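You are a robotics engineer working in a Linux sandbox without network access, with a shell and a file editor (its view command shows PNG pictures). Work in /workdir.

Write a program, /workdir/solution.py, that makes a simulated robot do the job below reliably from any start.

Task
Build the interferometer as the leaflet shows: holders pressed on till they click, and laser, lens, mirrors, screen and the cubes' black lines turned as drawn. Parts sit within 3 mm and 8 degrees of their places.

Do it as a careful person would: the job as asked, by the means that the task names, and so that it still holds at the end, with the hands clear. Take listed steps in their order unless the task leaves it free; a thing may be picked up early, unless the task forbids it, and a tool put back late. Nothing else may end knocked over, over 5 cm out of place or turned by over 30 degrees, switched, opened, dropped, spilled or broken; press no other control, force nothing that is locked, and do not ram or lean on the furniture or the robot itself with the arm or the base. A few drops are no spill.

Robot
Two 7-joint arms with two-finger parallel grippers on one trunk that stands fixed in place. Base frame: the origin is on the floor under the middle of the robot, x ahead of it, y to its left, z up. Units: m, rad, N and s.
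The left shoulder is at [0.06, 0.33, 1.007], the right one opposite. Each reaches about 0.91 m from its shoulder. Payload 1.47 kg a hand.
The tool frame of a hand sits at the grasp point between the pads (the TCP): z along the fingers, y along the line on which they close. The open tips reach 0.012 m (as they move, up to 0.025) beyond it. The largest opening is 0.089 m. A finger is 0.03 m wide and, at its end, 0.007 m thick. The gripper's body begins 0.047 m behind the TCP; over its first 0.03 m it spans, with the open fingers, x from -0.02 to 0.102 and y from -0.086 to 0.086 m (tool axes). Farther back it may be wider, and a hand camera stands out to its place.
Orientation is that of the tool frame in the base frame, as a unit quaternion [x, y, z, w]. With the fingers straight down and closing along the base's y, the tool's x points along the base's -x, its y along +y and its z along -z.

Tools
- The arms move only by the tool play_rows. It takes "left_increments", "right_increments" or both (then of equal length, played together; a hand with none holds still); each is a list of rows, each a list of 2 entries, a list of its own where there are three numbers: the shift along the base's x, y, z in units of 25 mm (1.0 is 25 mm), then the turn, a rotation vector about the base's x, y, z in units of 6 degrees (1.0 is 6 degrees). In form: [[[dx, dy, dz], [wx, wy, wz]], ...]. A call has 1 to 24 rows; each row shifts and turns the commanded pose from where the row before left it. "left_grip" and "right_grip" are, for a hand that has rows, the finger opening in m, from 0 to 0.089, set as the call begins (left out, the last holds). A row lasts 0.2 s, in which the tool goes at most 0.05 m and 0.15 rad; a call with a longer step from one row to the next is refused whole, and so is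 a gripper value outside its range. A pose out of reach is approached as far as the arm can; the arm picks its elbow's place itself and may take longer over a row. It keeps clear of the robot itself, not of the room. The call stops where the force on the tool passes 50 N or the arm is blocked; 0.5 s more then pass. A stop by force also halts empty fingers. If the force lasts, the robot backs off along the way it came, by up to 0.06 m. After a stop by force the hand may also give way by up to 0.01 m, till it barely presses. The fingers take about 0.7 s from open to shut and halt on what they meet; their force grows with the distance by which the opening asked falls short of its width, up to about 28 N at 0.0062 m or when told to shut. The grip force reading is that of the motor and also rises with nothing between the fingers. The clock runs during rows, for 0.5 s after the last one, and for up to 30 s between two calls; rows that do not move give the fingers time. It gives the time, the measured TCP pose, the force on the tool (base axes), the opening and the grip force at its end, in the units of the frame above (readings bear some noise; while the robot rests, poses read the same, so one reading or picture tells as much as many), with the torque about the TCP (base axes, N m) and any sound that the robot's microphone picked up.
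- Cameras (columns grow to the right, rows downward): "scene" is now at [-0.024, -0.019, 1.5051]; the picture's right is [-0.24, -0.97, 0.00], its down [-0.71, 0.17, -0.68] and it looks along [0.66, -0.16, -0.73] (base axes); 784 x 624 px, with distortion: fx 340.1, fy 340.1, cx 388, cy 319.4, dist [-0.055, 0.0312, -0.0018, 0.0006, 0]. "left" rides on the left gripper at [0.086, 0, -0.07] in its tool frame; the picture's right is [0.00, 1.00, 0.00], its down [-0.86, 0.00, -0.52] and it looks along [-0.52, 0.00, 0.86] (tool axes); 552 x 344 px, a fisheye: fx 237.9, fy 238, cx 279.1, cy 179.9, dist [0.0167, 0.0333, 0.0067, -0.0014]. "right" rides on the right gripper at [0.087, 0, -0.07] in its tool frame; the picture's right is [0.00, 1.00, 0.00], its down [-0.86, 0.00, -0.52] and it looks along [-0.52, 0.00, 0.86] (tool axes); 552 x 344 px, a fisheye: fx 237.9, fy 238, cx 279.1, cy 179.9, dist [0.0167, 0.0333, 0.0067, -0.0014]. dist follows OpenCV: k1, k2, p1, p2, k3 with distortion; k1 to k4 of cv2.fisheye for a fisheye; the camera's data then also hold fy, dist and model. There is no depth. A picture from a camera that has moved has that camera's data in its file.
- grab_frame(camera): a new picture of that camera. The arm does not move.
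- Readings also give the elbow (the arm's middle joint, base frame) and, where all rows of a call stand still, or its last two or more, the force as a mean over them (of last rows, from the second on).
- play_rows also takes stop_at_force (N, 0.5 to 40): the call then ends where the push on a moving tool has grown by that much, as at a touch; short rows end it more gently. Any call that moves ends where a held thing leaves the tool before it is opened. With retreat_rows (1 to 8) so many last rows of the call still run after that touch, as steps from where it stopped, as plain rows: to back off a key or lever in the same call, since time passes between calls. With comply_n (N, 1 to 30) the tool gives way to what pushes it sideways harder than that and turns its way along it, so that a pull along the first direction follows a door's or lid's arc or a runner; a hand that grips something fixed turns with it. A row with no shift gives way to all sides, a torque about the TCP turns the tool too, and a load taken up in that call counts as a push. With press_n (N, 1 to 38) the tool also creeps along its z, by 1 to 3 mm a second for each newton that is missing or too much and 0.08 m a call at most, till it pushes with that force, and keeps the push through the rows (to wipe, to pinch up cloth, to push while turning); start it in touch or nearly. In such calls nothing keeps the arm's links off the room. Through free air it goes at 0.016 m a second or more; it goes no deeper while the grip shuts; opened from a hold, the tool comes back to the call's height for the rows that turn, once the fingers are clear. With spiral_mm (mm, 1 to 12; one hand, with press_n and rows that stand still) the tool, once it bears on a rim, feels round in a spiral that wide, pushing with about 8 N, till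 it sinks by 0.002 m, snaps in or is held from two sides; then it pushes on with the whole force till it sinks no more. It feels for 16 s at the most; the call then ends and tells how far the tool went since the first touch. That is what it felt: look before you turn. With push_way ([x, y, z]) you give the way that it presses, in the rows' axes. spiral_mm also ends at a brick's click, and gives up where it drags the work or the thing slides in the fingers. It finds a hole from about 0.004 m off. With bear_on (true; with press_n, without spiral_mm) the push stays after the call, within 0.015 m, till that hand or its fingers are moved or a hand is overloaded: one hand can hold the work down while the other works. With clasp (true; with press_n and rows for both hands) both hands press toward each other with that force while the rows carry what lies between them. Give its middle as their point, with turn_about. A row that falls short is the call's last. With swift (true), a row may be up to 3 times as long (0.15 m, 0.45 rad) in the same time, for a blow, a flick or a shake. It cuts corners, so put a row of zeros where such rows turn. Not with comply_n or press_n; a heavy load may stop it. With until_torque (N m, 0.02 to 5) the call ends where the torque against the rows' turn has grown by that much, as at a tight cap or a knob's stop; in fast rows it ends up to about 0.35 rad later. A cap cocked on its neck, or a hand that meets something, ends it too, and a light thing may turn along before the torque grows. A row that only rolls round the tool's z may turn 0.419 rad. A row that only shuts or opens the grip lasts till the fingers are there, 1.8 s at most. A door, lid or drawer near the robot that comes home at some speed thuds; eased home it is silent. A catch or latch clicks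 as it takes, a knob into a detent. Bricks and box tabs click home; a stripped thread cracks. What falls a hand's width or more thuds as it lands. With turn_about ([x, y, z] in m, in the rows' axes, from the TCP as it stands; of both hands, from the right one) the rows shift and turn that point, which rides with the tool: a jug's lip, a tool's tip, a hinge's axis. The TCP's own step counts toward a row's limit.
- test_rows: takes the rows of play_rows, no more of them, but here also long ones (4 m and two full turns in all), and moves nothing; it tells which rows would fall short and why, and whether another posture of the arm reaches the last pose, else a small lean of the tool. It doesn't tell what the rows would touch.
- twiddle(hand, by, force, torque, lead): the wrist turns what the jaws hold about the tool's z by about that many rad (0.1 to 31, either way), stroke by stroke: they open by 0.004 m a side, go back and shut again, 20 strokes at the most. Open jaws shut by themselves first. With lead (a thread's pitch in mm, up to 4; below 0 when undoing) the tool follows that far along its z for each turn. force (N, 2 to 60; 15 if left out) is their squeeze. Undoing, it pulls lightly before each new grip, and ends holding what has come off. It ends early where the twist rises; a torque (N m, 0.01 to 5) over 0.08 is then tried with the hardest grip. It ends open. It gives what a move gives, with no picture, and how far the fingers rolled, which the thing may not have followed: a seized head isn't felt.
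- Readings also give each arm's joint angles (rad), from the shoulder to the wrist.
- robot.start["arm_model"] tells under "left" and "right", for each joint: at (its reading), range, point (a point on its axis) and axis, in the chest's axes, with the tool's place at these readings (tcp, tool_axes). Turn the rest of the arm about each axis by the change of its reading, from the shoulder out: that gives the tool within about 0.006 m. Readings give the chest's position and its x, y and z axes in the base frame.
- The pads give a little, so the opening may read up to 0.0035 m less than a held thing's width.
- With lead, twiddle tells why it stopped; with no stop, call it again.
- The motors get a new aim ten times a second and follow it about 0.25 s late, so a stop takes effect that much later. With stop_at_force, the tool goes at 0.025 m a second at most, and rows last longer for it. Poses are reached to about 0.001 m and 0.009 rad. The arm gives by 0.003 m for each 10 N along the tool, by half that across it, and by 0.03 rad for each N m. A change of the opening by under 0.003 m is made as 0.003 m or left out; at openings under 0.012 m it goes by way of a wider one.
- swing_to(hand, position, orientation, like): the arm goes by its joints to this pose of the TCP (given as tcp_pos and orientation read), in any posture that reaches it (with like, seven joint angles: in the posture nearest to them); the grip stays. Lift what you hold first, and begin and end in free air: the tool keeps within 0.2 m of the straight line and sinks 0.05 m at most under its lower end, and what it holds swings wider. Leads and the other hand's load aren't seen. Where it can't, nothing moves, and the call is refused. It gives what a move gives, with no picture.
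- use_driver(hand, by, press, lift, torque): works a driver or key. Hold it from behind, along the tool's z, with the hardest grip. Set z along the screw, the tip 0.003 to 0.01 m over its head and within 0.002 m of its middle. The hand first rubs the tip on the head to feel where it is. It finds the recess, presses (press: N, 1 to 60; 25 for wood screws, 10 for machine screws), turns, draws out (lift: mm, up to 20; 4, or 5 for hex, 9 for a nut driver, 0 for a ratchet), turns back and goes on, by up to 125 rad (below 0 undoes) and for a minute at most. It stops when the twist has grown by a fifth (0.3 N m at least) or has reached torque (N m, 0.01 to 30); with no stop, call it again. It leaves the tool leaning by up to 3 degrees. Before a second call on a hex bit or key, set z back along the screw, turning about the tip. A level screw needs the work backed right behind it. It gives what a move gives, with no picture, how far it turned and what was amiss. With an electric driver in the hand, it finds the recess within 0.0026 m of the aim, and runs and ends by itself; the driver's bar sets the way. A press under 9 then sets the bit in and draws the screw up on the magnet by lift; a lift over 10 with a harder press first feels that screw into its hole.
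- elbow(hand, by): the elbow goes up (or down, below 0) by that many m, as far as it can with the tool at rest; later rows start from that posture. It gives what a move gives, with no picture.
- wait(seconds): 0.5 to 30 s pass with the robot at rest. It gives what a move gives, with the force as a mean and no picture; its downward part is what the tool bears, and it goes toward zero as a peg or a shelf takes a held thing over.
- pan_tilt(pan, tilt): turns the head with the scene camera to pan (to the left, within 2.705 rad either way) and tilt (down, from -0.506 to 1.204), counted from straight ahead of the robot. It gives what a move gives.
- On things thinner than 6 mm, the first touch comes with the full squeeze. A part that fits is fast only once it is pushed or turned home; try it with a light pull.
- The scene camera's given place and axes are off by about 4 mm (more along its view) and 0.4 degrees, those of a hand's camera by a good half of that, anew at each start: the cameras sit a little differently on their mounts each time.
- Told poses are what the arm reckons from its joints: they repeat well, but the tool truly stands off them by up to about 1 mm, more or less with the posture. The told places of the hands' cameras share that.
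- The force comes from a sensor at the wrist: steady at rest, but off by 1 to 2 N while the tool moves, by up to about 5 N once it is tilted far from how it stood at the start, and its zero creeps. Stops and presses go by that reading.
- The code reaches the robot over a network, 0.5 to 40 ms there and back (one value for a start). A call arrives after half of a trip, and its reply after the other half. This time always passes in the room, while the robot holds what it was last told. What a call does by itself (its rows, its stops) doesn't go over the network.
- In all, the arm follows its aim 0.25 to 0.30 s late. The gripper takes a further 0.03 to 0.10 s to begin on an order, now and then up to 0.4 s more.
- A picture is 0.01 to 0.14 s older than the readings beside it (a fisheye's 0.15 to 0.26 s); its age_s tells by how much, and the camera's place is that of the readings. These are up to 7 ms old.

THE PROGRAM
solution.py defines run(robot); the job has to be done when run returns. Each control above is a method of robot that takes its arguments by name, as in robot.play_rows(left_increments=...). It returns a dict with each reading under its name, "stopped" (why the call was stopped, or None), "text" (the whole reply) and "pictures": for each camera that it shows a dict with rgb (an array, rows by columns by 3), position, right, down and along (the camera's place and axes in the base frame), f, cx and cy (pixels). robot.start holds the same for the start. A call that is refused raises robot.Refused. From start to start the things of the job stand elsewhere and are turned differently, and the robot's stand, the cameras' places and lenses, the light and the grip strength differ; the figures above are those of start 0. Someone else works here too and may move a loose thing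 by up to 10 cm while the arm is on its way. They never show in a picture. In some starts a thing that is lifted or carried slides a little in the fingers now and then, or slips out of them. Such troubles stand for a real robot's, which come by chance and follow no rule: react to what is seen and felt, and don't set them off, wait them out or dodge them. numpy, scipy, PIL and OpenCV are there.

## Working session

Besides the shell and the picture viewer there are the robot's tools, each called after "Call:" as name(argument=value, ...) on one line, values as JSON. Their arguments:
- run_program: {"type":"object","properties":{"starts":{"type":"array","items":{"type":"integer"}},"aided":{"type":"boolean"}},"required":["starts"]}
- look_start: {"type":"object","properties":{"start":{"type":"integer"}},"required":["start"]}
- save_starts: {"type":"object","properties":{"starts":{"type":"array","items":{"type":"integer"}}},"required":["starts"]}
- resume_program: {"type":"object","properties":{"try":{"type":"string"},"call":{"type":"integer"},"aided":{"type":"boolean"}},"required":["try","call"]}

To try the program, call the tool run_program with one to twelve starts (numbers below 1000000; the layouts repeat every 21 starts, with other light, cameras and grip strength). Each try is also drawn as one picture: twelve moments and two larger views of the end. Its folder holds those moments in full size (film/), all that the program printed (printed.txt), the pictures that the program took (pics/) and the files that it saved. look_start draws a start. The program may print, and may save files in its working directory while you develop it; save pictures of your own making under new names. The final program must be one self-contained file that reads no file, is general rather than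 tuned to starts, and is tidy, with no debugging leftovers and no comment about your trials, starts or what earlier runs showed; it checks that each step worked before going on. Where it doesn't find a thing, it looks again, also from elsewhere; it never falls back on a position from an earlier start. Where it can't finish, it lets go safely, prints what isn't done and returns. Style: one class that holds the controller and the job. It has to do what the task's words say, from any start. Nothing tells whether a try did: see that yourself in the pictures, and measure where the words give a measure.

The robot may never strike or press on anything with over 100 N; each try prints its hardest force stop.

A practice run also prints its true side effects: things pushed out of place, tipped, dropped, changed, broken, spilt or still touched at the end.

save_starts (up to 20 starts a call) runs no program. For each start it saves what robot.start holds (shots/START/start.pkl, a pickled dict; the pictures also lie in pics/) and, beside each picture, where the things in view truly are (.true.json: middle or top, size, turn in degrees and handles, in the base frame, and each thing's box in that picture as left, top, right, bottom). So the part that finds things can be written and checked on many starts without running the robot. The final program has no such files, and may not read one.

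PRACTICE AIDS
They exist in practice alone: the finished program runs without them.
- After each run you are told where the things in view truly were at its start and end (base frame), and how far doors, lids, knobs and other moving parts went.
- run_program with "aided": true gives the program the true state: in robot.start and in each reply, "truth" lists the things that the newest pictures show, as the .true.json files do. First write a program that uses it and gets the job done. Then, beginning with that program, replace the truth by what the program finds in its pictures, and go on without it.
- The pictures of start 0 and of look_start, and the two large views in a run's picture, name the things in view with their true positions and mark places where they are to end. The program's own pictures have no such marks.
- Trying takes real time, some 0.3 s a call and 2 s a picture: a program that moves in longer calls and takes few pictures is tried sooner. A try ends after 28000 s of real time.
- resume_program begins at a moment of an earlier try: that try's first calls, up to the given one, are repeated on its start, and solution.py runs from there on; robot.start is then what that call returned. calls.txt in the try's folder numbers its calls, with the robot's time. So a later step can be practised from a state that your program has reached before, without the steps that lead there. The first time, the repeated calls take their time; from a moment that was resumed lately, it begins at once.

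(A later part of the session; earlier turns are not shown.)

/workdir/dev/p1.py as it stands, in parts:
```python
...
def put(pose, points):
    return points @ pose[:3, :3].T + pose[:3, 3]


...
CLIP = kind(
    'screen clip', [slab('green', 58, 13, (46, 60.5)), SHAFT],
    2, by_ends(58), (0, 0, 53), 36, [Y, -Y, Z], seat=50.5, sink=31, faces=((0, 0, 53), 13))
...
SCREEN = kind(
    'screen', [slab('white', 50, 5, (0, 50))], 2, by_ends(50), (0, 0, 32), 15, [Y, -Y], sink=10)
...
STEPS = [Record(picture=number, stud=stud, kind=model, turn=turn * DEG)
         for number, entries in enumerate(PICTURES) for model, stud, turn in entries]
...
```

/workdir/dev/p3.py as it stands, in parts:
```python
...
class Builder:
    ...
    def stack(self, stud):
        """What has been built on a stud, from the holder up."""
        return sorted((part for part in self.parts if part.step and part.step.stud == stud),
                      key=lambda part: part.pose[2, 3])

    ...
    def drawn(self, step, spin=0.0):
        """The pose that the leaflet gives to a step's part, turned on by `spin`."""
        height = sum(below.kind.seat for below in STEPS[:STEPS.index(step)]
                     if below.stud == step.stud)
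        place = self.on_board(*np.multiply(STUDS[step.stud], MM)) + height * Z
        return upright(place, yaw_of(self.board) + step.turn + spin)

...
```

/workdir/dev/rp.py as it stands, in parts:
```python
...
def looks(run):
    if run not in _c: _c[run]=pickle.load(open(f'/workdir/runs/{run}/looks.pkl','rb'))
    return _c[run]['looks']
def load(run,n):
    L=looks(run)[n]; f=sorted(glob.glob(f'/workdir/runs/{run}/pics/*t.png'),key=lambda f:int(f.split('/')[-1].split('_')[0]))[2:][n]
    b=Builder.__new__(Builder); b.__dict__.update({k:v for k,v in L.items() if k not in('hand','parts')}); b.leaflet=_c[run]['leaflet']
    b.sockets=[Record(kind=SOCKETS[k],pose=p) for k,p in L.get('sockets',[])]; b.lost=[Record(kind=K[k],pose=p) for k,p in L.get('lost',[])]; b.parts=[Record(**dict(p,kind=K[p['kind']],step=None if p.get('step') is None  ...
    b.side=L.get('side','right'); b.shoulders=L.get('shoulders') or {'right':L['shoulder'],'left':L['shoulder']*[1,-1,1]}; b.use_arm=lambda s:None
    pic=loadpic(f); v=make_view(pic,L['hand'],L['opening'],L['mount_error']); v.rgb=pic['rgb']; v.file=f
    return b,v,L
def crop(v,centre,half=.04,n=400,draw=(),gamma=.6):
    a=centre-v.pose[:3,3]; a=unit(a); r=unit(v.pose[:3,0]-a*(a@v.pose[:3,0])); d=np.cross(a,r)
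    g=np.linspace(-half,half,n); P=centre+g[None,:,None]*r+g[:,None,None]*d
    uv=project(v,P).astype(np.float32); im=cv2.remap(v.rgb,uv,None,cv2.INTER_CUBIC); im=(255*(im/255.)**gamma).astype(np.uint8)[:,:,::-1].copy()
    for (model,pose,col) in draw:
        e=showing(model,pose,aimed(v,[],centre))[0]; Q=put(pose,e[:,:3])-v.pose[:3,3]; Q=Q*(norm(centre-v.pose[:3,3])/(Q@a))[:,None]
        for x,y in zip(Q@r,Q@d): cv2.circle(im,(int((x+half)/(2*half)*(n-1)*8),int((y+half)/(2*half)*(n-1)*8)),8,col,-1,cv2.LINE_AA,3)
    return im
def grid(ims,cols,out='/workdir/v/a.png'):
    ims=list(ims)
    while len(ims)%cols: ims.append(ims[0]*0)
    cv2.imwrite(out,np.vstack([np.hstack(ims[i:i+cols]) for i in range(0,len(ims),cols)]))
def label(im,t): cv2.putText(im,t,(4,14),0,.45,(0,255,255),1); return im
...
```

Call:
run_program(starts=[60,64,2216,2139,14,2220,2193,2117,2222,2170])

```text
start 60: the program ran to its end; ended at 832 s after 426 calls; force stops 2, the hardest at 50 N; side effects: none; picture: runs/030_start60/film.png
truly, at the start (base frame, m): breadboard middle [0.719, -0.187, 0.752], turned -97.0 degrees; laser cradle middle [0.71, 0.106, 0.773], turned -89.0 degrees; lens post middle [0.713, 0.016, 0.785], turned -89.0 degrees; cube table middle [0.569, 0.013, 0.773], turned -89.0 degrees; kinematic mount middle [0.651, 0.015, 0.783], turned -89.0 degrees; kinematic mount middle [0.648, 0.105, 0.783], turned -89.0 degrees; cube table middle [0.785, 0.018, 0.773], turned -89.0 degrees; screen clip middle [0.566, 0.103, 0.775], turned -89.0 degrees; laser module middle [0.535, -0.274, 0.752], turned -55.0 degrees; beam splitter cube middle [0.528, -0.061, 0.752], turned -104.0 degrees; mirror slide middle [0.597, -0.554, 0.763], turned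 -89.0 degrees; beam splitter cube middle [0.525, -0.188, 0.752], turned -64.0 degrees; mirror slide middle [0.662, -0.552, 0.763], turned -89.0 degrees; viewing screen middle [0.727, -0.55, 0.77], turned -89.0 degrees; click-on post holder middle [0.541, -0.403, 0.761], turned -92.0 degrees; click-on post holder middle [0.637, -0.398, 0.761], turned -87.0 degrees
truly, at the end (base frame, m): breadboard middle [0.719, -0.187, 0.752], turned -97.0 degrees; laser cradle middle [0.657, -0.066, 0.797], turned 83.0 degrees; lens post middle [0.648, -0.14, 0.809], turned -7.0 degrees; cube table middle [0.637, -0.214, 0.797], turned -7.0 degrees; kinematic mount middle [0.621, -0.294, 0.807], turned 128.0 degrees; kinematic mount middle [0.719, -0.218, 0.807], turned -52.0 degrees; cube table middle [0.703, -0.298, 0.797], turned -7.0 degrees; screen clip middle [0.777, -0.308, 0.799], turned -97.0 degrees; laser module middle [0.656, -0.071, 0.832], turned -97.0 degrees; beam splitter cube middle [0.704, -0.297, 0.832], turned -97.0 degrees; mirror slide middle [0.626, -0.289, 0.838], turned 128.0 degrees; beam splitter cube middle [0.638, -0.214, 0.832], turned -97.0 degrees; mirror slide middle [0.713, -0.223, 0.838], turned -52.0 degrees; viewing screen middle [0.777, -0.308, 0.845], turned -98.0 degrees; click-on post holder middle [0.657, -0.065, 0.778], turned -34.0 degrees; click-on post holder middle [0.638, -0.214, 0.778], turned -74.0 degrees
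the holder for the first cube: stopped in row 5 (right hand): the held thing left the tool; the commanded pose is now the measured one
the lens post for the lens: stopped in row 4 (right hand): the held thing left the tool; the commanded pose is now the measured one
the laser cradle for the laser: stopped in row 6 (right hand): the held thing left the tool; the commanded pose is now the measured one
real 1886 s, cpu 120 s, calls 426

start 64: the program ran to its end; ended at 700 s after 376 calls; force stops 2, the hardest at 50 N; side effects: none; picture: runs/030_start64/film.png
truly, at the start (base frame, m): breadboard middle [0.734, -0.159, 0.752], turned -93.0 degrees; laser cradle middle [0.707, 0.138, 0.773], turned -84.0 degrees; lens post middle [0.717, 0.048, 0.785], turned -84.0 degrees; cube table middle [0.573, 0.033, 0.773], turned -84.0 degrees; kinematic mount middle [0.655, 0.042, 0.783], turned -84.0 degrees; kinematic mount middle [0.646, 0.131, 0.783], turned -84.0 degrees; cube table middle [0.788, 0.055, 0.773], turned -84.0 degrees; screen clip middle [0.564, 0.123, 0.775], turned -84.0 degrees; laser module middle [0.569, -0.284, 0.752], turned -95.0 degrees; beam splitter cube middle [0.551, -0.099, 0.752], turned -56.0 degrees; mirror slide middle [0.646, -0.529, 0.763], turned -84.0 degrees; beam splitter cube middle [0.569, -0.211, 0.752], turned -94.0 degrees; mirror slide middle [0.711, -0.522, 0.763], turned -84.0 degrees; viewing screen middle [0.776, -0.516, 0.77], turned -84.0 degrees; click-on post holder middle [0.628, -0.373, 0.761], turned -111.0 degrees; click-on post holder middle [0.688, -0.363, 0.761], turned -84.0 degrees
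truly, at the end (base frame, m): breadboard middle [0.734, -0.159, 0.752], turned -93.0 degrees; laser cradle middle [0.663, -0.043, 0.797], turned -93.0 degrees; lens post middle [0.659, -0.118, 0.809], turned -3.0 degrees; cube table middle [0.655, -0.192, 0.797], turned -2.0 degrees; kinematic mount middle [0.646, -0.273, 0.807], turned 132.0 degrees; kinematic mount middle [0.737, -0.19, 0.807], turned -47.0 degrees; cube table middle [0.727, -0.271, 0.797], turned -3.0 degrees; screen clip middle [0.802, -0.275, 0.799], turned -93.0 degrees; laser module middle [0.662, -0.048, 0.832], turned -93.0 degrees; beam splitter cube middle [0.727, -0.271, 0.832], turned -93.0 degrees; mirror slide middle [0.652, -0.268, 0.838], turned 132.0 degrees; beam splitter cube middle [0.656, -0.193, 0.832], turned -92.0 degrees; mirror slide middle [0.731, -0.195, 0.838], turned -47.0 degrees; viewing screen middle [0.802, -0.275, 0.845], turned -93.0 degrees; click-on post holder middle [0.659, -0.118, 0.778], turned -83.0 degrees; click-on post holder middle [0.652, -0.267, 0.778], turned -66.0 degrees
the holder for the near mirror: it is not where it was
real 1794 s, cpu 88 s, calls 376

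start 2216: the program ran to its end; ended at 621 s after 338 calls; force stops 0; side effects: none; picture: runs/030_start2216/film.png
truly, at the start (base frame, m): breadboard middle [0.677, -0.326, 0.752], turned -101.0 degrees; laser cradle middle [0.725, -0.022, 0.773], turned -97.0 degrees; lens post middle [0.714, -0.111, 0.785], turned -97.0 degrees; cube table middle [0.571, -0.094, 0.773], turned -97.0 degrees; kinematic mount middle [0.653, -0.104, 0.783], turned -97.0 degrees; kinematic mount middle [0.664, -0.014, 0.783], turned -97.0 degrees; cube table middle [0.786, -0.12, 0.773], turned -97.0 degrees; screen clip middle [0.582, -0.004, 0.775], turned -97.0 degrees; laser module middle [0.512, -0.349, 0.752], turned -94.0 degrees; beam splitter cube middle [0.53, -0.221, 0.752], turned -69.0 degrees; mirror slide middle [0.518, -0.658, 0.763], turned -97.0 degrees; beam splitter cube middle [0.496, -0.266, 0.752], turned -104.0 degrees; mirror slide middle [0.582, -0.666, 0.763], turned -97.0 degrees; viewing screen middle [0.647, -0.674, 0.77], turned -97.0 degrees; click-on post holder middle [0.494, -0.519, 0.761], turned -77.0 degrees; click-on post holder middle [0.599, -0.515, 0.761], turned -97.0 degrees
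truly, at the end (base frame, m): breadboard middle [0.677, -0.326, 0.752], turned -101.0 degrees; laser cradle middle [0.622, -0.2, 0.797], turned -101.0 degrees; lens post middle [0.607, -0.274, 0.809], turned -11.0 degrees; cube table middle [0.594, -0.348, 0.797], turned -11.0 degrees; kinematic mount middle [0.573, -0.427, 0.807], turned 125.0 degrees; kinematic mount middle [0.675, -0.357, 0.807], turned -56.0 degrees; cube table middle [0.653, -0.436, 0.797], turned -11.0 degrees; screen clip middle [0.727, -0.45, 0.799], turned -101.0 degrees; laser module middle [0.622, -0.206, 0.832], turned -101.0 degrees; beam splitter cube middle [0.653, -0.435, 0.832], turned -101.0 degrees; mirror slide middle [0.58, -0.422, 0.838], turned 124.0 degrees; beam splitter cube middle [0.594, -0.347, 0.832], turned -101.0 degrees; mirror slide middle [0.668, -0.362, 0.838], turned -56.0 degrees; viewing screen middle [0.728, -0.45, 0.845], turned -101.0 degrees; click-on post holder middle [0.608, -0.274, 0.779], turned -78.0 degrees; click-on post holder middle [0.58, -0.422, 0.778], turned -82.0 degrees
real 1577 s, cpu 57 s, calls 338

start 2139: the program ran to its end; ended at 611 s after 343 calls; force stops 2, the hardest at 50 N; side effects: none; picture: runs/030_start2139/film.png
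truly, at the start (base frame, m): breadboard middle [0.719, -0.187, 0.752], turned -97.0 degrees; laser cradle middle [0.71, 0.107, 0.773], turned -89.0 degrees; lens post middle [0.713, 0.017, 0.785], turned -89.0 degrees; cube table middle [0.569, 0.013, 0.773], turned -89.0 degrees; kinematic mount middle [0.651, 0.015, 0.783], turned -89.0 degrees; kinematic mount middle [0.648, 0.105, 0.783], turned -89.0 degrees; cube table middle [0.785, 0.018, 0.773], turned -89.0 degrees; screen clip middle [0.566, 0.103, 0.775], turned -89.0 degrees; laser module middle [0.535, -0.274, 0.752], turned -55.0 degrees; beam splitter cube middle [0.528, -0.06, 0.752], turned -103.0 degrees; mirror slide middle [0.598, -0.553, 0.763], turned -89.0 degrees; beam splitter cube middle [0.525, -0.188, 0.752], turned -64.0 degrees; mirror slide middle [0.663, -0.552, 0.763], turned -89.0 degrees; viewing screen middle [0.728, -0.55, 0.77], turned -89.0 degrees; click-on post holder middle [0.541, -0.403, 0.761], turned -92.0 degrees; click-on post holder middle [0.638, -0.397, 0.761], turned -87.0 degrees
truly, at the end (base frame, m): breadboard middle [0.719, -0.187, 0.752], turned -97.0 degrees; laser cradle middle [0.657, -0.065, 0.797], turned -97.0 degrees; lens post middle [0.647, -0.14, 0.809], turned -7.0 degrees; cube table middle [0.637, -0.214, 0.797], turned -8.0 degrees; kinematic mount middle [0.621, -0.294, 0.807], turned 128.0 degrees; kinematic mount middle [0.719, -0.218, 0.807], turned -52.0 degrees; cube table middle [0.702, -0.298, 0.797], turned -8.0 degrees; screen clip middle [0.777, -0.308, 0.799], turned -98.0 degrees; laser module middle [0.656, -0.07, 0.832], turned -97.0 degrees; beam splitter cube middle [0.703, -0.298, 0.832], turned -98.0 degrees; mirror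 slide middle [0.626, -0.289, 0.838], turned 128.0 degrees; beam splitter cube middle [0.638, -0.215, 0.832], turned -97.0 degrees; mirror slide middle [0.712, -0.224, 0.838], turned -52.0 degrees; viewing screen middle [0.778, -0.308, 0.845], turned -97.0 degrees; click-on post holder middle [0.657, -0.065, 0.778], turned -35.0 degrees; click-on post holder middle [0.638, -0.214, 0.778], turned -75.0 degrees
real 1642 s, cpu 57 s, calls 343

start 14: the program ran to its end; ended at 635 s after 335 calls; force stops 2, the hardest at 50 N; side effects: none; picture: runs/030_start14/film.png
truly, at the start (base frame, m): breadboard middle [0.742, -0.25, 0.752], turned -98.0 degrees; laser cradle middle [0.737, 0.058, 0.773], turned -93.0 degrees; lens post middle [0.732, -0.032, 0.785], turned -93.0 degrees; cube table middle [0.588, -0.024, 0.773], turned -93.0 degrees; kinematic mount middle [0.67, -0.028, 0.783], turned -93.0 degrees; kinematic mount middle [0.675, 0.061, 0.783], turned -93.0 degrees; cube table middle [0.804, -0.036, 0.773], turned -93.0 degrees; screen clip middle [0.593, 0.066, 0.775], turned -93.0 degrees; laser module middle [0.547, -0.288, 0.752], turned -125.0 degrees; beam splitter cube middle [0.557, -0.082, 0.752], turned -71.0 degrees; mirror slide middle [0.57, -0.591, 0.763], turned -93.0 degrees; beam splitter cube middle [0.584, -0.228, 0.752], turned -97.0 degrees; mirror slide middle [0.635, -0.594, 0.763], turned -93.0 degrees; viewing screen middle [0.7, -0.598, 0.77], turned -93.0 degrees; click-on post holder middle [0.543, -0.424, 0.761], turned -67.0 degrees; click-on post holder middle [0.606, -0.435, 0.761], turned -82.0 degrees
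truly, at the end (base frame, m): breadboard middle [0.741, -0.25, 0.752], turned -98.0 degrees; laser cradle middle [0.68, -0.128, 0.797], turned -98.0 degrees; lens post middle [0.67, -0.202, 0.809], turned -8.0 degrees; cube table middle [0.66, -0.276, 0.797], turned -8.0 degrees; kinematic mount middle [0.643, -0.356, 0.807], turned 127.0 degrees; kinematic mount middle [0.742, -0.281, 0.807], turned -53.0 degrees; cube table middle [0.725, -0.361, 0.797], turned -8.0 degrees; screen clip middle [0.799, -0.371, 0.799], turned -97.0 degrees; laser module middle [0.68, -0.132, 0.832], turned -98.0 degrees; beam splitter cube middle [0.725, -0.361, 0.832], turned -98.0 degrees; mirror slide middle [0.65, -0.351, 0.838], turned 127.0 degrees; beam splitter cube middle [0.661, -0.277, 0.832], turned 83.0 degrees; mirror slide middle [0.735, -0.286, 0.838], turned -53.0 degrees; viewing screen middle [0.8, -0.371, 0.845], turned -97.0 degrees; click-on post holder middle [0.68, -0.128, 0.778], turned -42.0 degrees; click-on post holder middle [0.66, -0.277, 0.778], turned -64.0 degrees
the screen clip for the screen: stopped in row 4 (right hand): the held thing left the tool; the commanded pose is now the measured one
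real 1576 s, cpu 76 s, calls 335

start 2220: the program ran to its end; ended at 908 s after 454 calls; force stops 1, the hardest at 50 N; side effects: none; picture: runs/030_start2220/film.png
truly, at the start (base frame, m): breadboard middle [0.702, -0.244, 0.752], turned -103.0 degrees; laser cradle middle [0.719, 0.055, 0.773], turned -93.0 degrees; lens post middle [0.714, -0.035, 0.785], turned -93.0 degrees; cube table middle [0.57, -0.027, 0.773], turned -93.0 degrees; kinematic mount middle [0.652, -0.031, 0.783], turned -93.0 degrees; kinematic mount middle [0.657, 0.058, 0.783], turned -93.0 degrees; cube table middle [0.786, -0.038, 0.773], turned -93.0 degrees; screen clip middle [0.575, 0.063, 0.775], turned -93.0 degrees; laser module middle [0.506, -0.32, 0.752], turned -116.0 degrees; beam splitter cube middle [0.538, -0.156, 0.752], turned -96.0 degrees; mirror slide middle [0.557, -0.594, 0.763], turned -93.0 degrees; beam splitter cube middle [0.52, -0.255, 0.752], turned -73.0 degrees; mirror slide middle [0.622, -0.598, 0.763], turned -93.0 degrees; viewing screen middle [0.687, -0.601, 0.77], turned -93.0 degrees; click-on post holder middle [0.503, -0.45, 0.761], turned -62.0 degrees; click-on post holder middle [0.591, -0.461, 0.761], turned -97.0 degrees
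truly, at the end (base frame, m): breadboard middle [0.702, -0.244, 0.752], turned -103.0 degrees; laser cradle middle [0.652, -0.118, 0.797], turned -103.0 degrees; lens post middle [0.635, -0.191, 0.809], turned -13.0 degrees; cube table middle [0.619, -0.264, 0.797], turned 167.0 degrees; kinematic mount middle [0.595, -0.341, 0.807], turned 122.0 degrees; kinematic mount middle [0.7, -0.276, 0.807], turned -58.0 degrees; cube table middle [0.675, -0.353, 0.797], turned -13.0 degrees; screen clip middle [0.748, -0.37, 0.799], turned -103.0 degrees; laser module middle [0.651, -0.123, 0.832], turned -103.0 degrees; beam splitter cube middle [0.675, -0.353, 0.832], turned -103.0 degrees; mirror slide middle [0.602, -0.337, 0.838], turned 122.0 degrees; beam splitter cube middle [0.619, -0.264, 0.832], turned 77.0 degrees; mirror slide middle [0.693, -0.28, 0.838], turned -58.0 degrees; viewing screen middle [0.749, -0.371, 0.845], turned -103.0 degrees; click-on post holder middle [0.652, -0.118, 0.778], turned -15.0 degrees; click-on post holder middle [0.619, -0.264, 0.778], turned -85.0 degrees
the holder for the screen: it is not where it was
the cube table for the first cube: stopped in row 6 (right hand): the held thing left the tool; the commanded pose is now the measured one
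the screen for the screen: it does not sit as drawn
real 2163 s, cpu 188 s, calls 454

start 2193: the program ran to its end; ended at 643 s after 355 calls; force stops 1, the hardest at 50 N; side effects: none; picture: runs/030_start2193/film.png
truly, at the start (base frame, m): breadboard middle [0.636, -0.323, 0.752], turned -104.0 degrees; laser cradle middle [0.72, -0.034, 0.773], turned -101.0 degrees; lens post middle [0.703, -0.122, 0.785], turned -101.0 degrees; cube table middle [0.561, -0.095, 0.773], turned -101.0 degrees; kinematic mount middle [0.642, -0.111, 0.783], turned -101.0 degrees; kinematic mount middle [0.659, -0.022, 0.783], turned -101.0 degrees; cube table middle [0.773, -0.136, 0.773], turned -101.0 degrees; screen clip middle [0.578, -0.007, 0.775], turned -101.0 degrees; laser module middle [0.443, -0.37, 0.752], turned -100.0 degrees; beam splitter cube middle [0.488, -0.241, 0.752], turned -91.0 degrees; mirror slide middle [0.469, -0.655, 0.763], turned -101.0 degrees; beam splitter cube middle [0.468, -0.303, 0.752], turned -105.0 degrees; mirror slide middle [0.533, -0.667, 0.763], turned -101.0 degrees; viewing screen middle [0.597, -0.679, 0.77], turned -101.0 degrees; click-on post holder middle [0.473, -0.503, 0.761], turned -106.0 degrees; click-on post holder middle [0.54, -0.509, 0.761], turned -70.0 degrees
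truly, at the end (base frame, m): breadboard middle [0.724, -0.337, 0.752], turned -106.0 degrees; laser cradle middle [0.682, -0.207, 0.797], turned -107.0 degrees; lens post middle [0.66, -0.279, 0.809], turned -16.0 degrees; cube table middle [0.639, -0.351, 0.797], turned -17.0 degrees; kinematic mount middle [0.611, -0.427, 0.807], turned 119.0 degrees; kinematic mount middle [0.72, -0.368, 0.807], turned -61.0 degrees; cube table middle [0.69, -0.444, 0.797], turned -106.0 degrees; screen clip middle [0.762, -0.465, 0.799], turned -106.0 degrees; laser module middle [0.681, -0.212, 0.832], turned -107.0 degrees; beam splitter cube middle [0.69, -0.444, 0.832], turned -106.0 degrees; mirror slide middle [0.618, -0.423, 0.838], turned 119.0 degrees; beam splitter cube middle [0.64, -0.35, 0.832], turned -107.0 degrees; mirror slide middle [0.713, -0.372, 0.838], turned -61.0 degrees; viewing screen middle [0.762, -0.466, 0.845], turned -106.0 degrees; click-on post holder middle [0.682, -0.207, 0.778], turned -57.0 degrees; click-on post holder middle [0.64, -0.351, 0.778], turned -62.0 degrees
the board: its top was not felt where it was seen
real 1703 s, cpu 66 s, calls 355

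start 2117: the program ran to its end; ended at 768 s after 425 calls; force stops 1, the hardest at 50 N; side effects: none; picture: runs/030_start2117/film.png
truly, at the start (base frame, m): breadboard middle [0.705, -0.262, 0.752], turned -100.0 degrees; laser cradle middle [0.72, 0.037, 0.773], turned -95.0 degrees; lens post middle [0.712, -0.052, 0.785], turned -95.0 degrees; cube table middle [0.568, -0.039, 0.773], turned -95.0 degrees; kinematic mount middle [0.65, -0.047, 0.783], turned -95.0 degrees; kinematic mount middle [0.658, 0.043, 0.783], turned -95.0 degrees; cube table middle [0.783, -0.059, 0.773], turned -95.0 degrees; screen clip middle [0.576, 0.05, 0.775], turned -95.0 degrees; laser module middle [0.524, -0.306, 0.752], turned -101.0 degrees; beam splitter cube middle [0.558, -0.133, 0.752], turned -96.0 degrees; mirror slide middle [0.532, -0.605, 0.763], turned -95.0 degrees; beam splitter cube middle [0.503, -0.202, 0.752], turned -108.0 degrees; mirror slide middle [0.597, -0.611, 0.763], turned -95.0 degrees; viewing screen middle [0.661, -0.617, 0.77], turned -95.0 degrees; click-on post holder middle [0.517, -0.408, 0.761], turned -118.0 degrees; click-on post holder middle [0.568, -0.454, 0.761], turned -98.0 degrees
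truly, at the end (base frame, m): breadboard middle [0.76, -0.278, 0.752], turned -100.0 degrees; laser cradle middle [0.704, -0.154, 0.797], turned -100.0 degrees; lens post middle [0.691, -0.228, 0.809], turned -10.0 degrees; cube table middle [0.739, -0.389, 0.797], turned 170.0 degrees; kinematic mount middle [0.658, -0.38, 0.807], turned 125.0 degrees; kinematic mount middle [0.757, -0.31, 0.808], turned -54.0 degrees; cube table middle [0.678, -0.302, 0.797], turned -100.0 degrees; screen clip middle [0.813, -0.401, 0.799], turned -100.0 degrees; laser module middle [0.703, -0.159, 0.832], turned -100.0 degrees; beam splitter cube middle [0.739, -0.389, 0.832], turned -100.0 degrees; mirror slide middle [0.665, -0.375, 0.838], turned 125.0 degrees; beam splitter cube middle [0.678, -0.303, 0.832], turned -100.0 degrees; mirror slide middle [0.749, -0.315, 0.838], turned -55.0 degrees; viewing screen middle [0.813, -0.402, 0.845], turned -100.0 degrees; click-on post holder middle [0.704, -0.154, 0.778], turned -103.0 degrees; click-on post holder middle [0.678, -0.302, 0.778], turned -79.0 degrees
the board: its top was not felt where it was seen
the cube table for the second cube: stopped in row 5 (right hand): the held thing left the tool; the commanded pose is now the measured one
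real 1982 s, cpu 92 s, calls 425

start 2222: the program ran to its end; ended at 2525 s after 762 calls; force stops 1, the hardest at 50 N; side effects: none; picture: runs/030_start2222/film.png
truly, at the start (base frame, m): breadboard middle [0.705, -0.262, 0.752], turned -100.0 degrees; laser cradle middle [0.72, 0.037, 0.773], turned -95.0 degrees; lens post middle [0.712, -0.052, 0.785], turned -95.0 degrees; cube table middle [0.568, -0.039, 0.773], turned -95.0 degrees; kinematic mount middle [0.65, -0.047, 0.783], turned -95.0 degrees; kinematic mount middle [0.658, 0.043, 0.783], turned -95.0 degrees; cube table middle [0.783, -0.059, 0.773], turned -95.0 degrees; screen clip middle [0.576, 0.05, 0.775], turned -95.0 degrees; laser module middle [0.524, -0.306, 0.752], turned -101.0 degrees; beam splitter cube middle [0.558, -0.133, 0.752], turned -96.0 degrees; mirror slide middle [0.532, -0.605, 0.763], turned -95.0 degrees; beam splitter cube middle [0.503, -0.202, 0.752], turned -108.0 degrees; mirror slide middle [0.597, -0.611, 0.763], turned -95.0 degrees; viewing screen middle [0.661, -0.617, 0.77], turned -95.0 degrees; click-on post holder middle [0.517, -0.408, 0.761], turned -118.0 degrees; click-on post holder middle [0.568, -0.454, 0.761], turned -98.0 degrees
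truly, at the end (base frame, m): breadboard middle [0.757, -0.281, 0.752], turned -101.0 degrees; laser cradle middle [0.702, -0.156, 0.797], turned -101.0 degrees; lens post middle [0.688, -0.23, 0.809], turned -10.0 degrees; cube table middle [0.675, -0.303, 0.797], turned -10.0 degrees; kinematic mount middle [0.654, -0.382, 0.807], turned 124.0 degrees; kinematic mount middle [0.756, -0.312, 0.807], turned -55.0 degrees; cube table middle [0.735, -0.39, 0.797], turned -11.0 degrees; screen clip middle [0.809, -0.405, 0.799], turned -100.0 degrees; laser module middle [0.702, -0.161, 0.832], turned -101.0 degrees; beam splitter cube middle [0.735, -0.39, 0.832], turned -100.0 degrees; mirror slide middle [0.661, -0.377, 0.838], turned 124.0 degrees; beam splitter cube middle [0.676, -0.303, 0.832], turned -100.0 degrees; mirror slide middle [0.751, -0.316, 0.838], turned -55.0 degrees; viewing screen middle [0.809, -0.405, 0.845], turned -100.0 degrees; click-on post holder middle [0.702, -0.156, 0.778], turned -104.0 degrees; click-on post holder middle [0.675, -0.303, 0.778], turned -79.0 degrees
the board: its top was not felt where it was seen
the screen for the screen: it does not sit as drawn
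the screen for the screen: none was found that can be taken
real 5699 s, cpu 1851 s, calls 762

start 2170: the program ran to its end; ended at 667 s after 379 calls; force stops 0; side effects: none; picture: runs/030_start2170/film.png
truly, at the start (base frame, m): breadboard middle [0.746, -0.167, 0.752], turned -96.0 degrees; laser cradle middle [0.708, 0.13, 0.773], turned -85.0 degrees; lens post middle [0.716, 0.04, 0.785], turned -85.0 degrees; cube table middle [0.573, 0.026, 0.773], turned -85.0 degrees; kinematic mount middle [0.655, 0.034, 0.783], turned -85.0 degrees; kinematic mount middle [0.646, 0.124, 0.783], turned -85.0 degrees; cube table middle [0.788, 0.047, 0.773], turned -85.0 degrees; screen clip middle [0.565, 0.116, 0.775], turned -85.0 degrees; laser module middle [0.564, -0.291, 0.752], turned -84.0 degrees; beam splitter cube middle [0.558, -0.078, 0.752], turned -65.0 degrees; mirror slide middle [0.641, -0.537, 0.763], turned -85.0 degrees; beam splitter cube middle [0.568, -0.183, 0.752], turned -84.0 degrees; mirror slide middle [0.706, -0.531, 0.763], turned -85.0 degrees; viewing screen middle [0.77, -0.524, 0.77], turned -85.0 degrees; click-on post holder middle [0.57, -0.381, 0.761], turned -103.0 degrees; click-on post holder middle [0.64, -0.396, 0.761], turned -63.0 degrees
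truly, at the end (base frame, m): breadboard middle [0.746, -0.167, 0.752], turned -96.0 degrees; laser cradle middle [0.682, -0.047, 0.797], turned -96.0 degrees; lens post middle [0.674, -0.122, 0.809], turned -7.0 degrees; cube table middle [0.666, -0.196, 0.797], turned -6.0 degrees; kinematic mount middle [0.651, -0.277, 0.807], turned 130.0 degrees; kinematic mount middle [0.748, -0.198, 0.807], turned -51.0 degrees; cube table middle [0.732, -0.279, 0.797], turned -6.0 degrees; screen clip middle [0.807, -0.287, 0.799], turned -97.0 degrees; laser module middle [0.682, -0.052, 0.832], turned -96.0 degrees; beam splitter cube middle [0.733, -0.279, 0.832], turned -96.0 degrees; mirror slide middle [0.657, -0.272, 0.838], turned 130.0 degrees; beam splitter cube middle [0.666, -0.197, 0.832], turned -96.0 degrees; mirror slide middle [0.742, -0.203, 0.838], turned -51.0 degrees; viewing screen middle [0.807, -0.287, 0.845], turned -97.0 degrees; click-on post holder middle [0.682, -0.047, 0.778], turned -56.0 degrees; click-on post holder middle [0.666, -0.196, 0.778], turned -41.0 degrees
real 1900 s, cpu 65 s, calls 379
```

```bash
cd /workdir; for s in 2220 2222; do python3 dev/brief.py 030_start$s | grep -E "^screen@|inspect" | cut -c1-330;  awk '/^== screen@screen/{c++} /^== /{p=($0 ~ /screen@screen/ && c==1)} p' runs/030_start$s/log.txt | awk '/^- carry/{q=1} /^- check/{q=0} q' | grep -v "board\|look" | sed 's/ M \[.*\] w/ w/; s/Q \[.*//' ; done; sed -n 13,22p runs/030_start2222/log.txt | sed 's/ M \[.*\] w/ w/; s/Q \[[^]]*\]//'; python3 dev/brief.py 030_start2216 | grep "holder@lens"
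```

```text
screen@screen A.38 L2 S.65 P[7.7:-0T 12.3:-0 14.2:-0T] C.43(1.6,-0.3,-0.6|5.1) C.45(0.9,3.2,-0.2|5.2) C.51(0.7,1.9,-0.3|0.0) C.30(-0.1,-2.6,-0.2|-21.7) C.56(0.9,-0.9,0.4|3.4) C.55(1.6,5.4,-0.1|2.0) C.39(0.1,3.4,-0.6|1.3) C.70(0.3,1.7,0.3|1.7) C.28(1.4,4.0,0.3|-5.9) C.72 !! it does not sit as drawn
screen@screen any.46 found 0.46 at [751 -372 845] up [0.01 0.11 0.99] fi.68 L5 S.70 P[1.0:-1 0.2:-0 14.5:0T] C.68 C.69(-0.5,1.9,0.5|0.3) C.60(-0.7,-2.7,-1.1|-1.3) C.65(-0.3,5.4,-0.6|0.1) C.56(-0.3,-2.4,0.6|-0.3)
inspect@inspec C.84 C.60(-0.6,2.8,-0.3|-0.4) C.83(-0.7,-3.2,-0.2|-0.3) C.46 C.62(1.3,-4.4,0.5|4.4) C.59 C.73(0.3,1.5,-1.8|-0.8) C.67 C.54 C.58 C.61
- carry
  #371 t746 17 [748.1 -371.6 902.7] e [62.7 229.4 120.2] F [0.2 -0.1 -0.6] w49.9  
    grip change [0.2 -0.2 -1.1] contact [0.0 -0.0 0.2]
    locate screen clip 0.65 (0.1 0.4 -0.5 | 0.1 -0.0 0.1)
- insert
  #373 t748 7 [748.2 -371.8 871.7] e [0.2 -0.5 -31.0] F [0.5 -0.6 -0.5] w49.9  
  #374 t750 6 [748.4 -371.9 864.0] e [0.1 -0.3 -7.8] F [0.2 0.1 -0.4] w49.9 T 
  #375 t751 3 [747.3 -371.4 859.4] e [-1.1 0.5 -4.6] F [0.2 -0.4 -0.2] w49.9  
  #376 t752 3 [747.9 -371.1 857.5] e [1.0 0.6 -1.5] F [0.0 -0.2 -0.1] w49.9 T 
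- square
  #377 t753 4 [748.0 -371.1 857.5] e [0.1 0.0 0.0] F [0.0 -0.2 -0.1] w49.9  
  #378 t755 4 [748.0 -371.1 857.5] e [0.1 0.0 0.0] F [0.0 -0.4 0.1] w49.9  
  #379 t756 4 [747.0 -370.9 857.5] e [-0.5 -0.1 0.0] F [0.1 -0.5 -0.3] w49.9  
  #380 t757 4 [747.0 -370.9 857.5] e [-0.1 -0.3 0.0] F [0.3 -0.1 -0.1] w49.9  
  #381 t759 4 [746.3 -370.8 857.7] e [-0.4 -0.3 0.2] F [0.5 -0.6 0.1] w49.9  
- release
  #382 t760 3 [746.3 -370.9 857.7] e [-0.2 -0.8 0.2] F [0.1 -0.3 0.0] w64.0  
  #383 t762 8 [746.7 -370.8 909.9] e [0.2 -0.7 52.4] F [0.2 -0.1 -0.2] w64.0  
screen@screen A.66 L18 S.74 P[14.0:1T] C.63(0.1,-5.8,1.7|-0.4) C.66(-0.1,-3.7,0.5|-0.0) C.37(1.6,-4.5,-1.1|-19.9) C.69 C.33(-3.9,1.3,0.3|0.9) C.43(2.1,-1.7,1.4|0.5) C.53(-0.5,-2.7,0.7|-1.1) C.34(2.4,-2.6,0.1|3.1) C.63 C.27(-0.4,2.8,0.5|-20.8) !! it does not sit as drawn
screen@screen any.32 any.18 any.27 any.23 any.27 any.30 any.33 any.32 any.36 any.17 any.24 any.20 any.11 any.25 any.10 any.20 any.21 any.16 any.22 any.17 any.11 any.14 any.00 any.13 found 0.32 at [896 -548 786] up [-0.86 0.14 0.50] !! none was found that can be taken
screen@screen any.25 any.35 any.20 any.24 any.33 any.35 any.28 any.31 any.21 any.18 any.20 any.20 any.12 any.02 any.21 any.22 any.11 any.24 any.27 any.14 any.15 any.07 any.15 any.10 found 0.35 at [805 -403 846] up [-0.01 0.11 0.99] fi.67 L20 S.76 P[13.2:1T] C.67 C.58(0.2,2.8,0.5|-1.3) C.66(0.5,-3.0,0.2|0.2) C.55 C.54(0.3,-4.6,-0
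inspect@inspec C.83 C.82(0.7,3.0,-0.5|0.1) C.60(0.8,-2.8,-1.3|0.2) C.61(-0.1,4.2,0.9|4.2) C.47 C.70 C.74(0.4,2.1,-0.9|0.3) C.70 C.65 C.58 C.65
- carry
  #307 t564 18 [803.7 -403.3 906.4] e [144.5 213.6 120.3] F [0.2 -0.2 -0.1] w50.0  
    grip change [-0.0 -0.1 0.1] contact [0.3 -0.0 0.4]
    locate screen clip 0.74 (0.2 -0.0 -0.3 | -0.0 -0.0 -0.3)
- insert
  #309 t566 7 [804.6 -402.5 875.6] e [0.7 0.9 -30.8] F [0.1 -0.1 -0.1] w50.0  
  #310 t568 6 [805.4 -402.8 861.6] e [0.8 0.0 -13.8] F [0.0 -0.2 0.6] w50.0 T 
- square
  #311 t569 4 [805.5 -402.8 861.6] e [0.1 0.0 0.0] F [0.2 -0.2 0.3] w50.0  
- release
  #312 t570 3 [805.5 -402.8 861.6] e [0.1 0.0 0.0] F [0.2 -0.2 0.1] w64.0  
  #313 t573 8 [805.5 -403.0 914.0] e [0.1 -0.2 52.4] F [0.2 -0.3 0.0] w64.0  
  #10 t25 17 [656.9 -248.0 915.1] e [-0.2 -0.0 -0.6] F [0.1 0.1 0.1] w88.8      
  #11 look 3
    board (-3.6 5.9 0.5 | 0.5 -0.2 0.0)
  #12 t27 5 [656.9 -248.2 791.8] e [-0.0 -0.3 -123.8] F [-0.1 0.0 -0.1] w20.0      
  #13 t29 12 [657.4 -247.4 782.8] e [0.5 0.6 -9.3] F [-0.2 0.2 0.7] w20.0 T  stopped in row 8 TOUCH   
  #14 t30 6 [656.6 -247.9 875.6] e [-0.8 -0.5 92.8] F [-0.1 0.0 0.0] w88.8      
  #15 look 4
    board (9.2 54.1 -0.1 | -0.1 -0.1 -0.9)
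!! ['', 'calibrate'] its top was not felt where it was seen
- recover
holder@lens A.70 L0 P[5.1:-2T 5.8:7 7.6:16 12.9:16S]
```

```bash
cd /workdir && export OMP_NUM_THREADS=1 OPENBLAS_NUM_THREADS=1 && cat > dev/t63.py <<'E'
from rp import *
ims=[]; step=[s for s in STEPS if s.kind is SCREEN][0]
for run in ('030_start2222','030_start2220'):
    n0=[n for n,L in enumerate(looks(run)) if L['step'].startswith('screen@')][0]
    for n in (n0+1,n0+2,n0+3,n0+6):
        b,v,L=load(run,n); g=b.drawn(step) if not b.held else L['hand']@b.grip; c=b.stack('screen')[1]
        ims.append(label(crop(v,put(g,SCREEN.middle*.5),.045,300,[(SCREEN,g,(0,0,255)),(CLIP,c.pose,(0,255,255))],gamma=1),str(n)))
grid(ims,4)
E
python3 dev/t63.py
```

```text
(no output)
```

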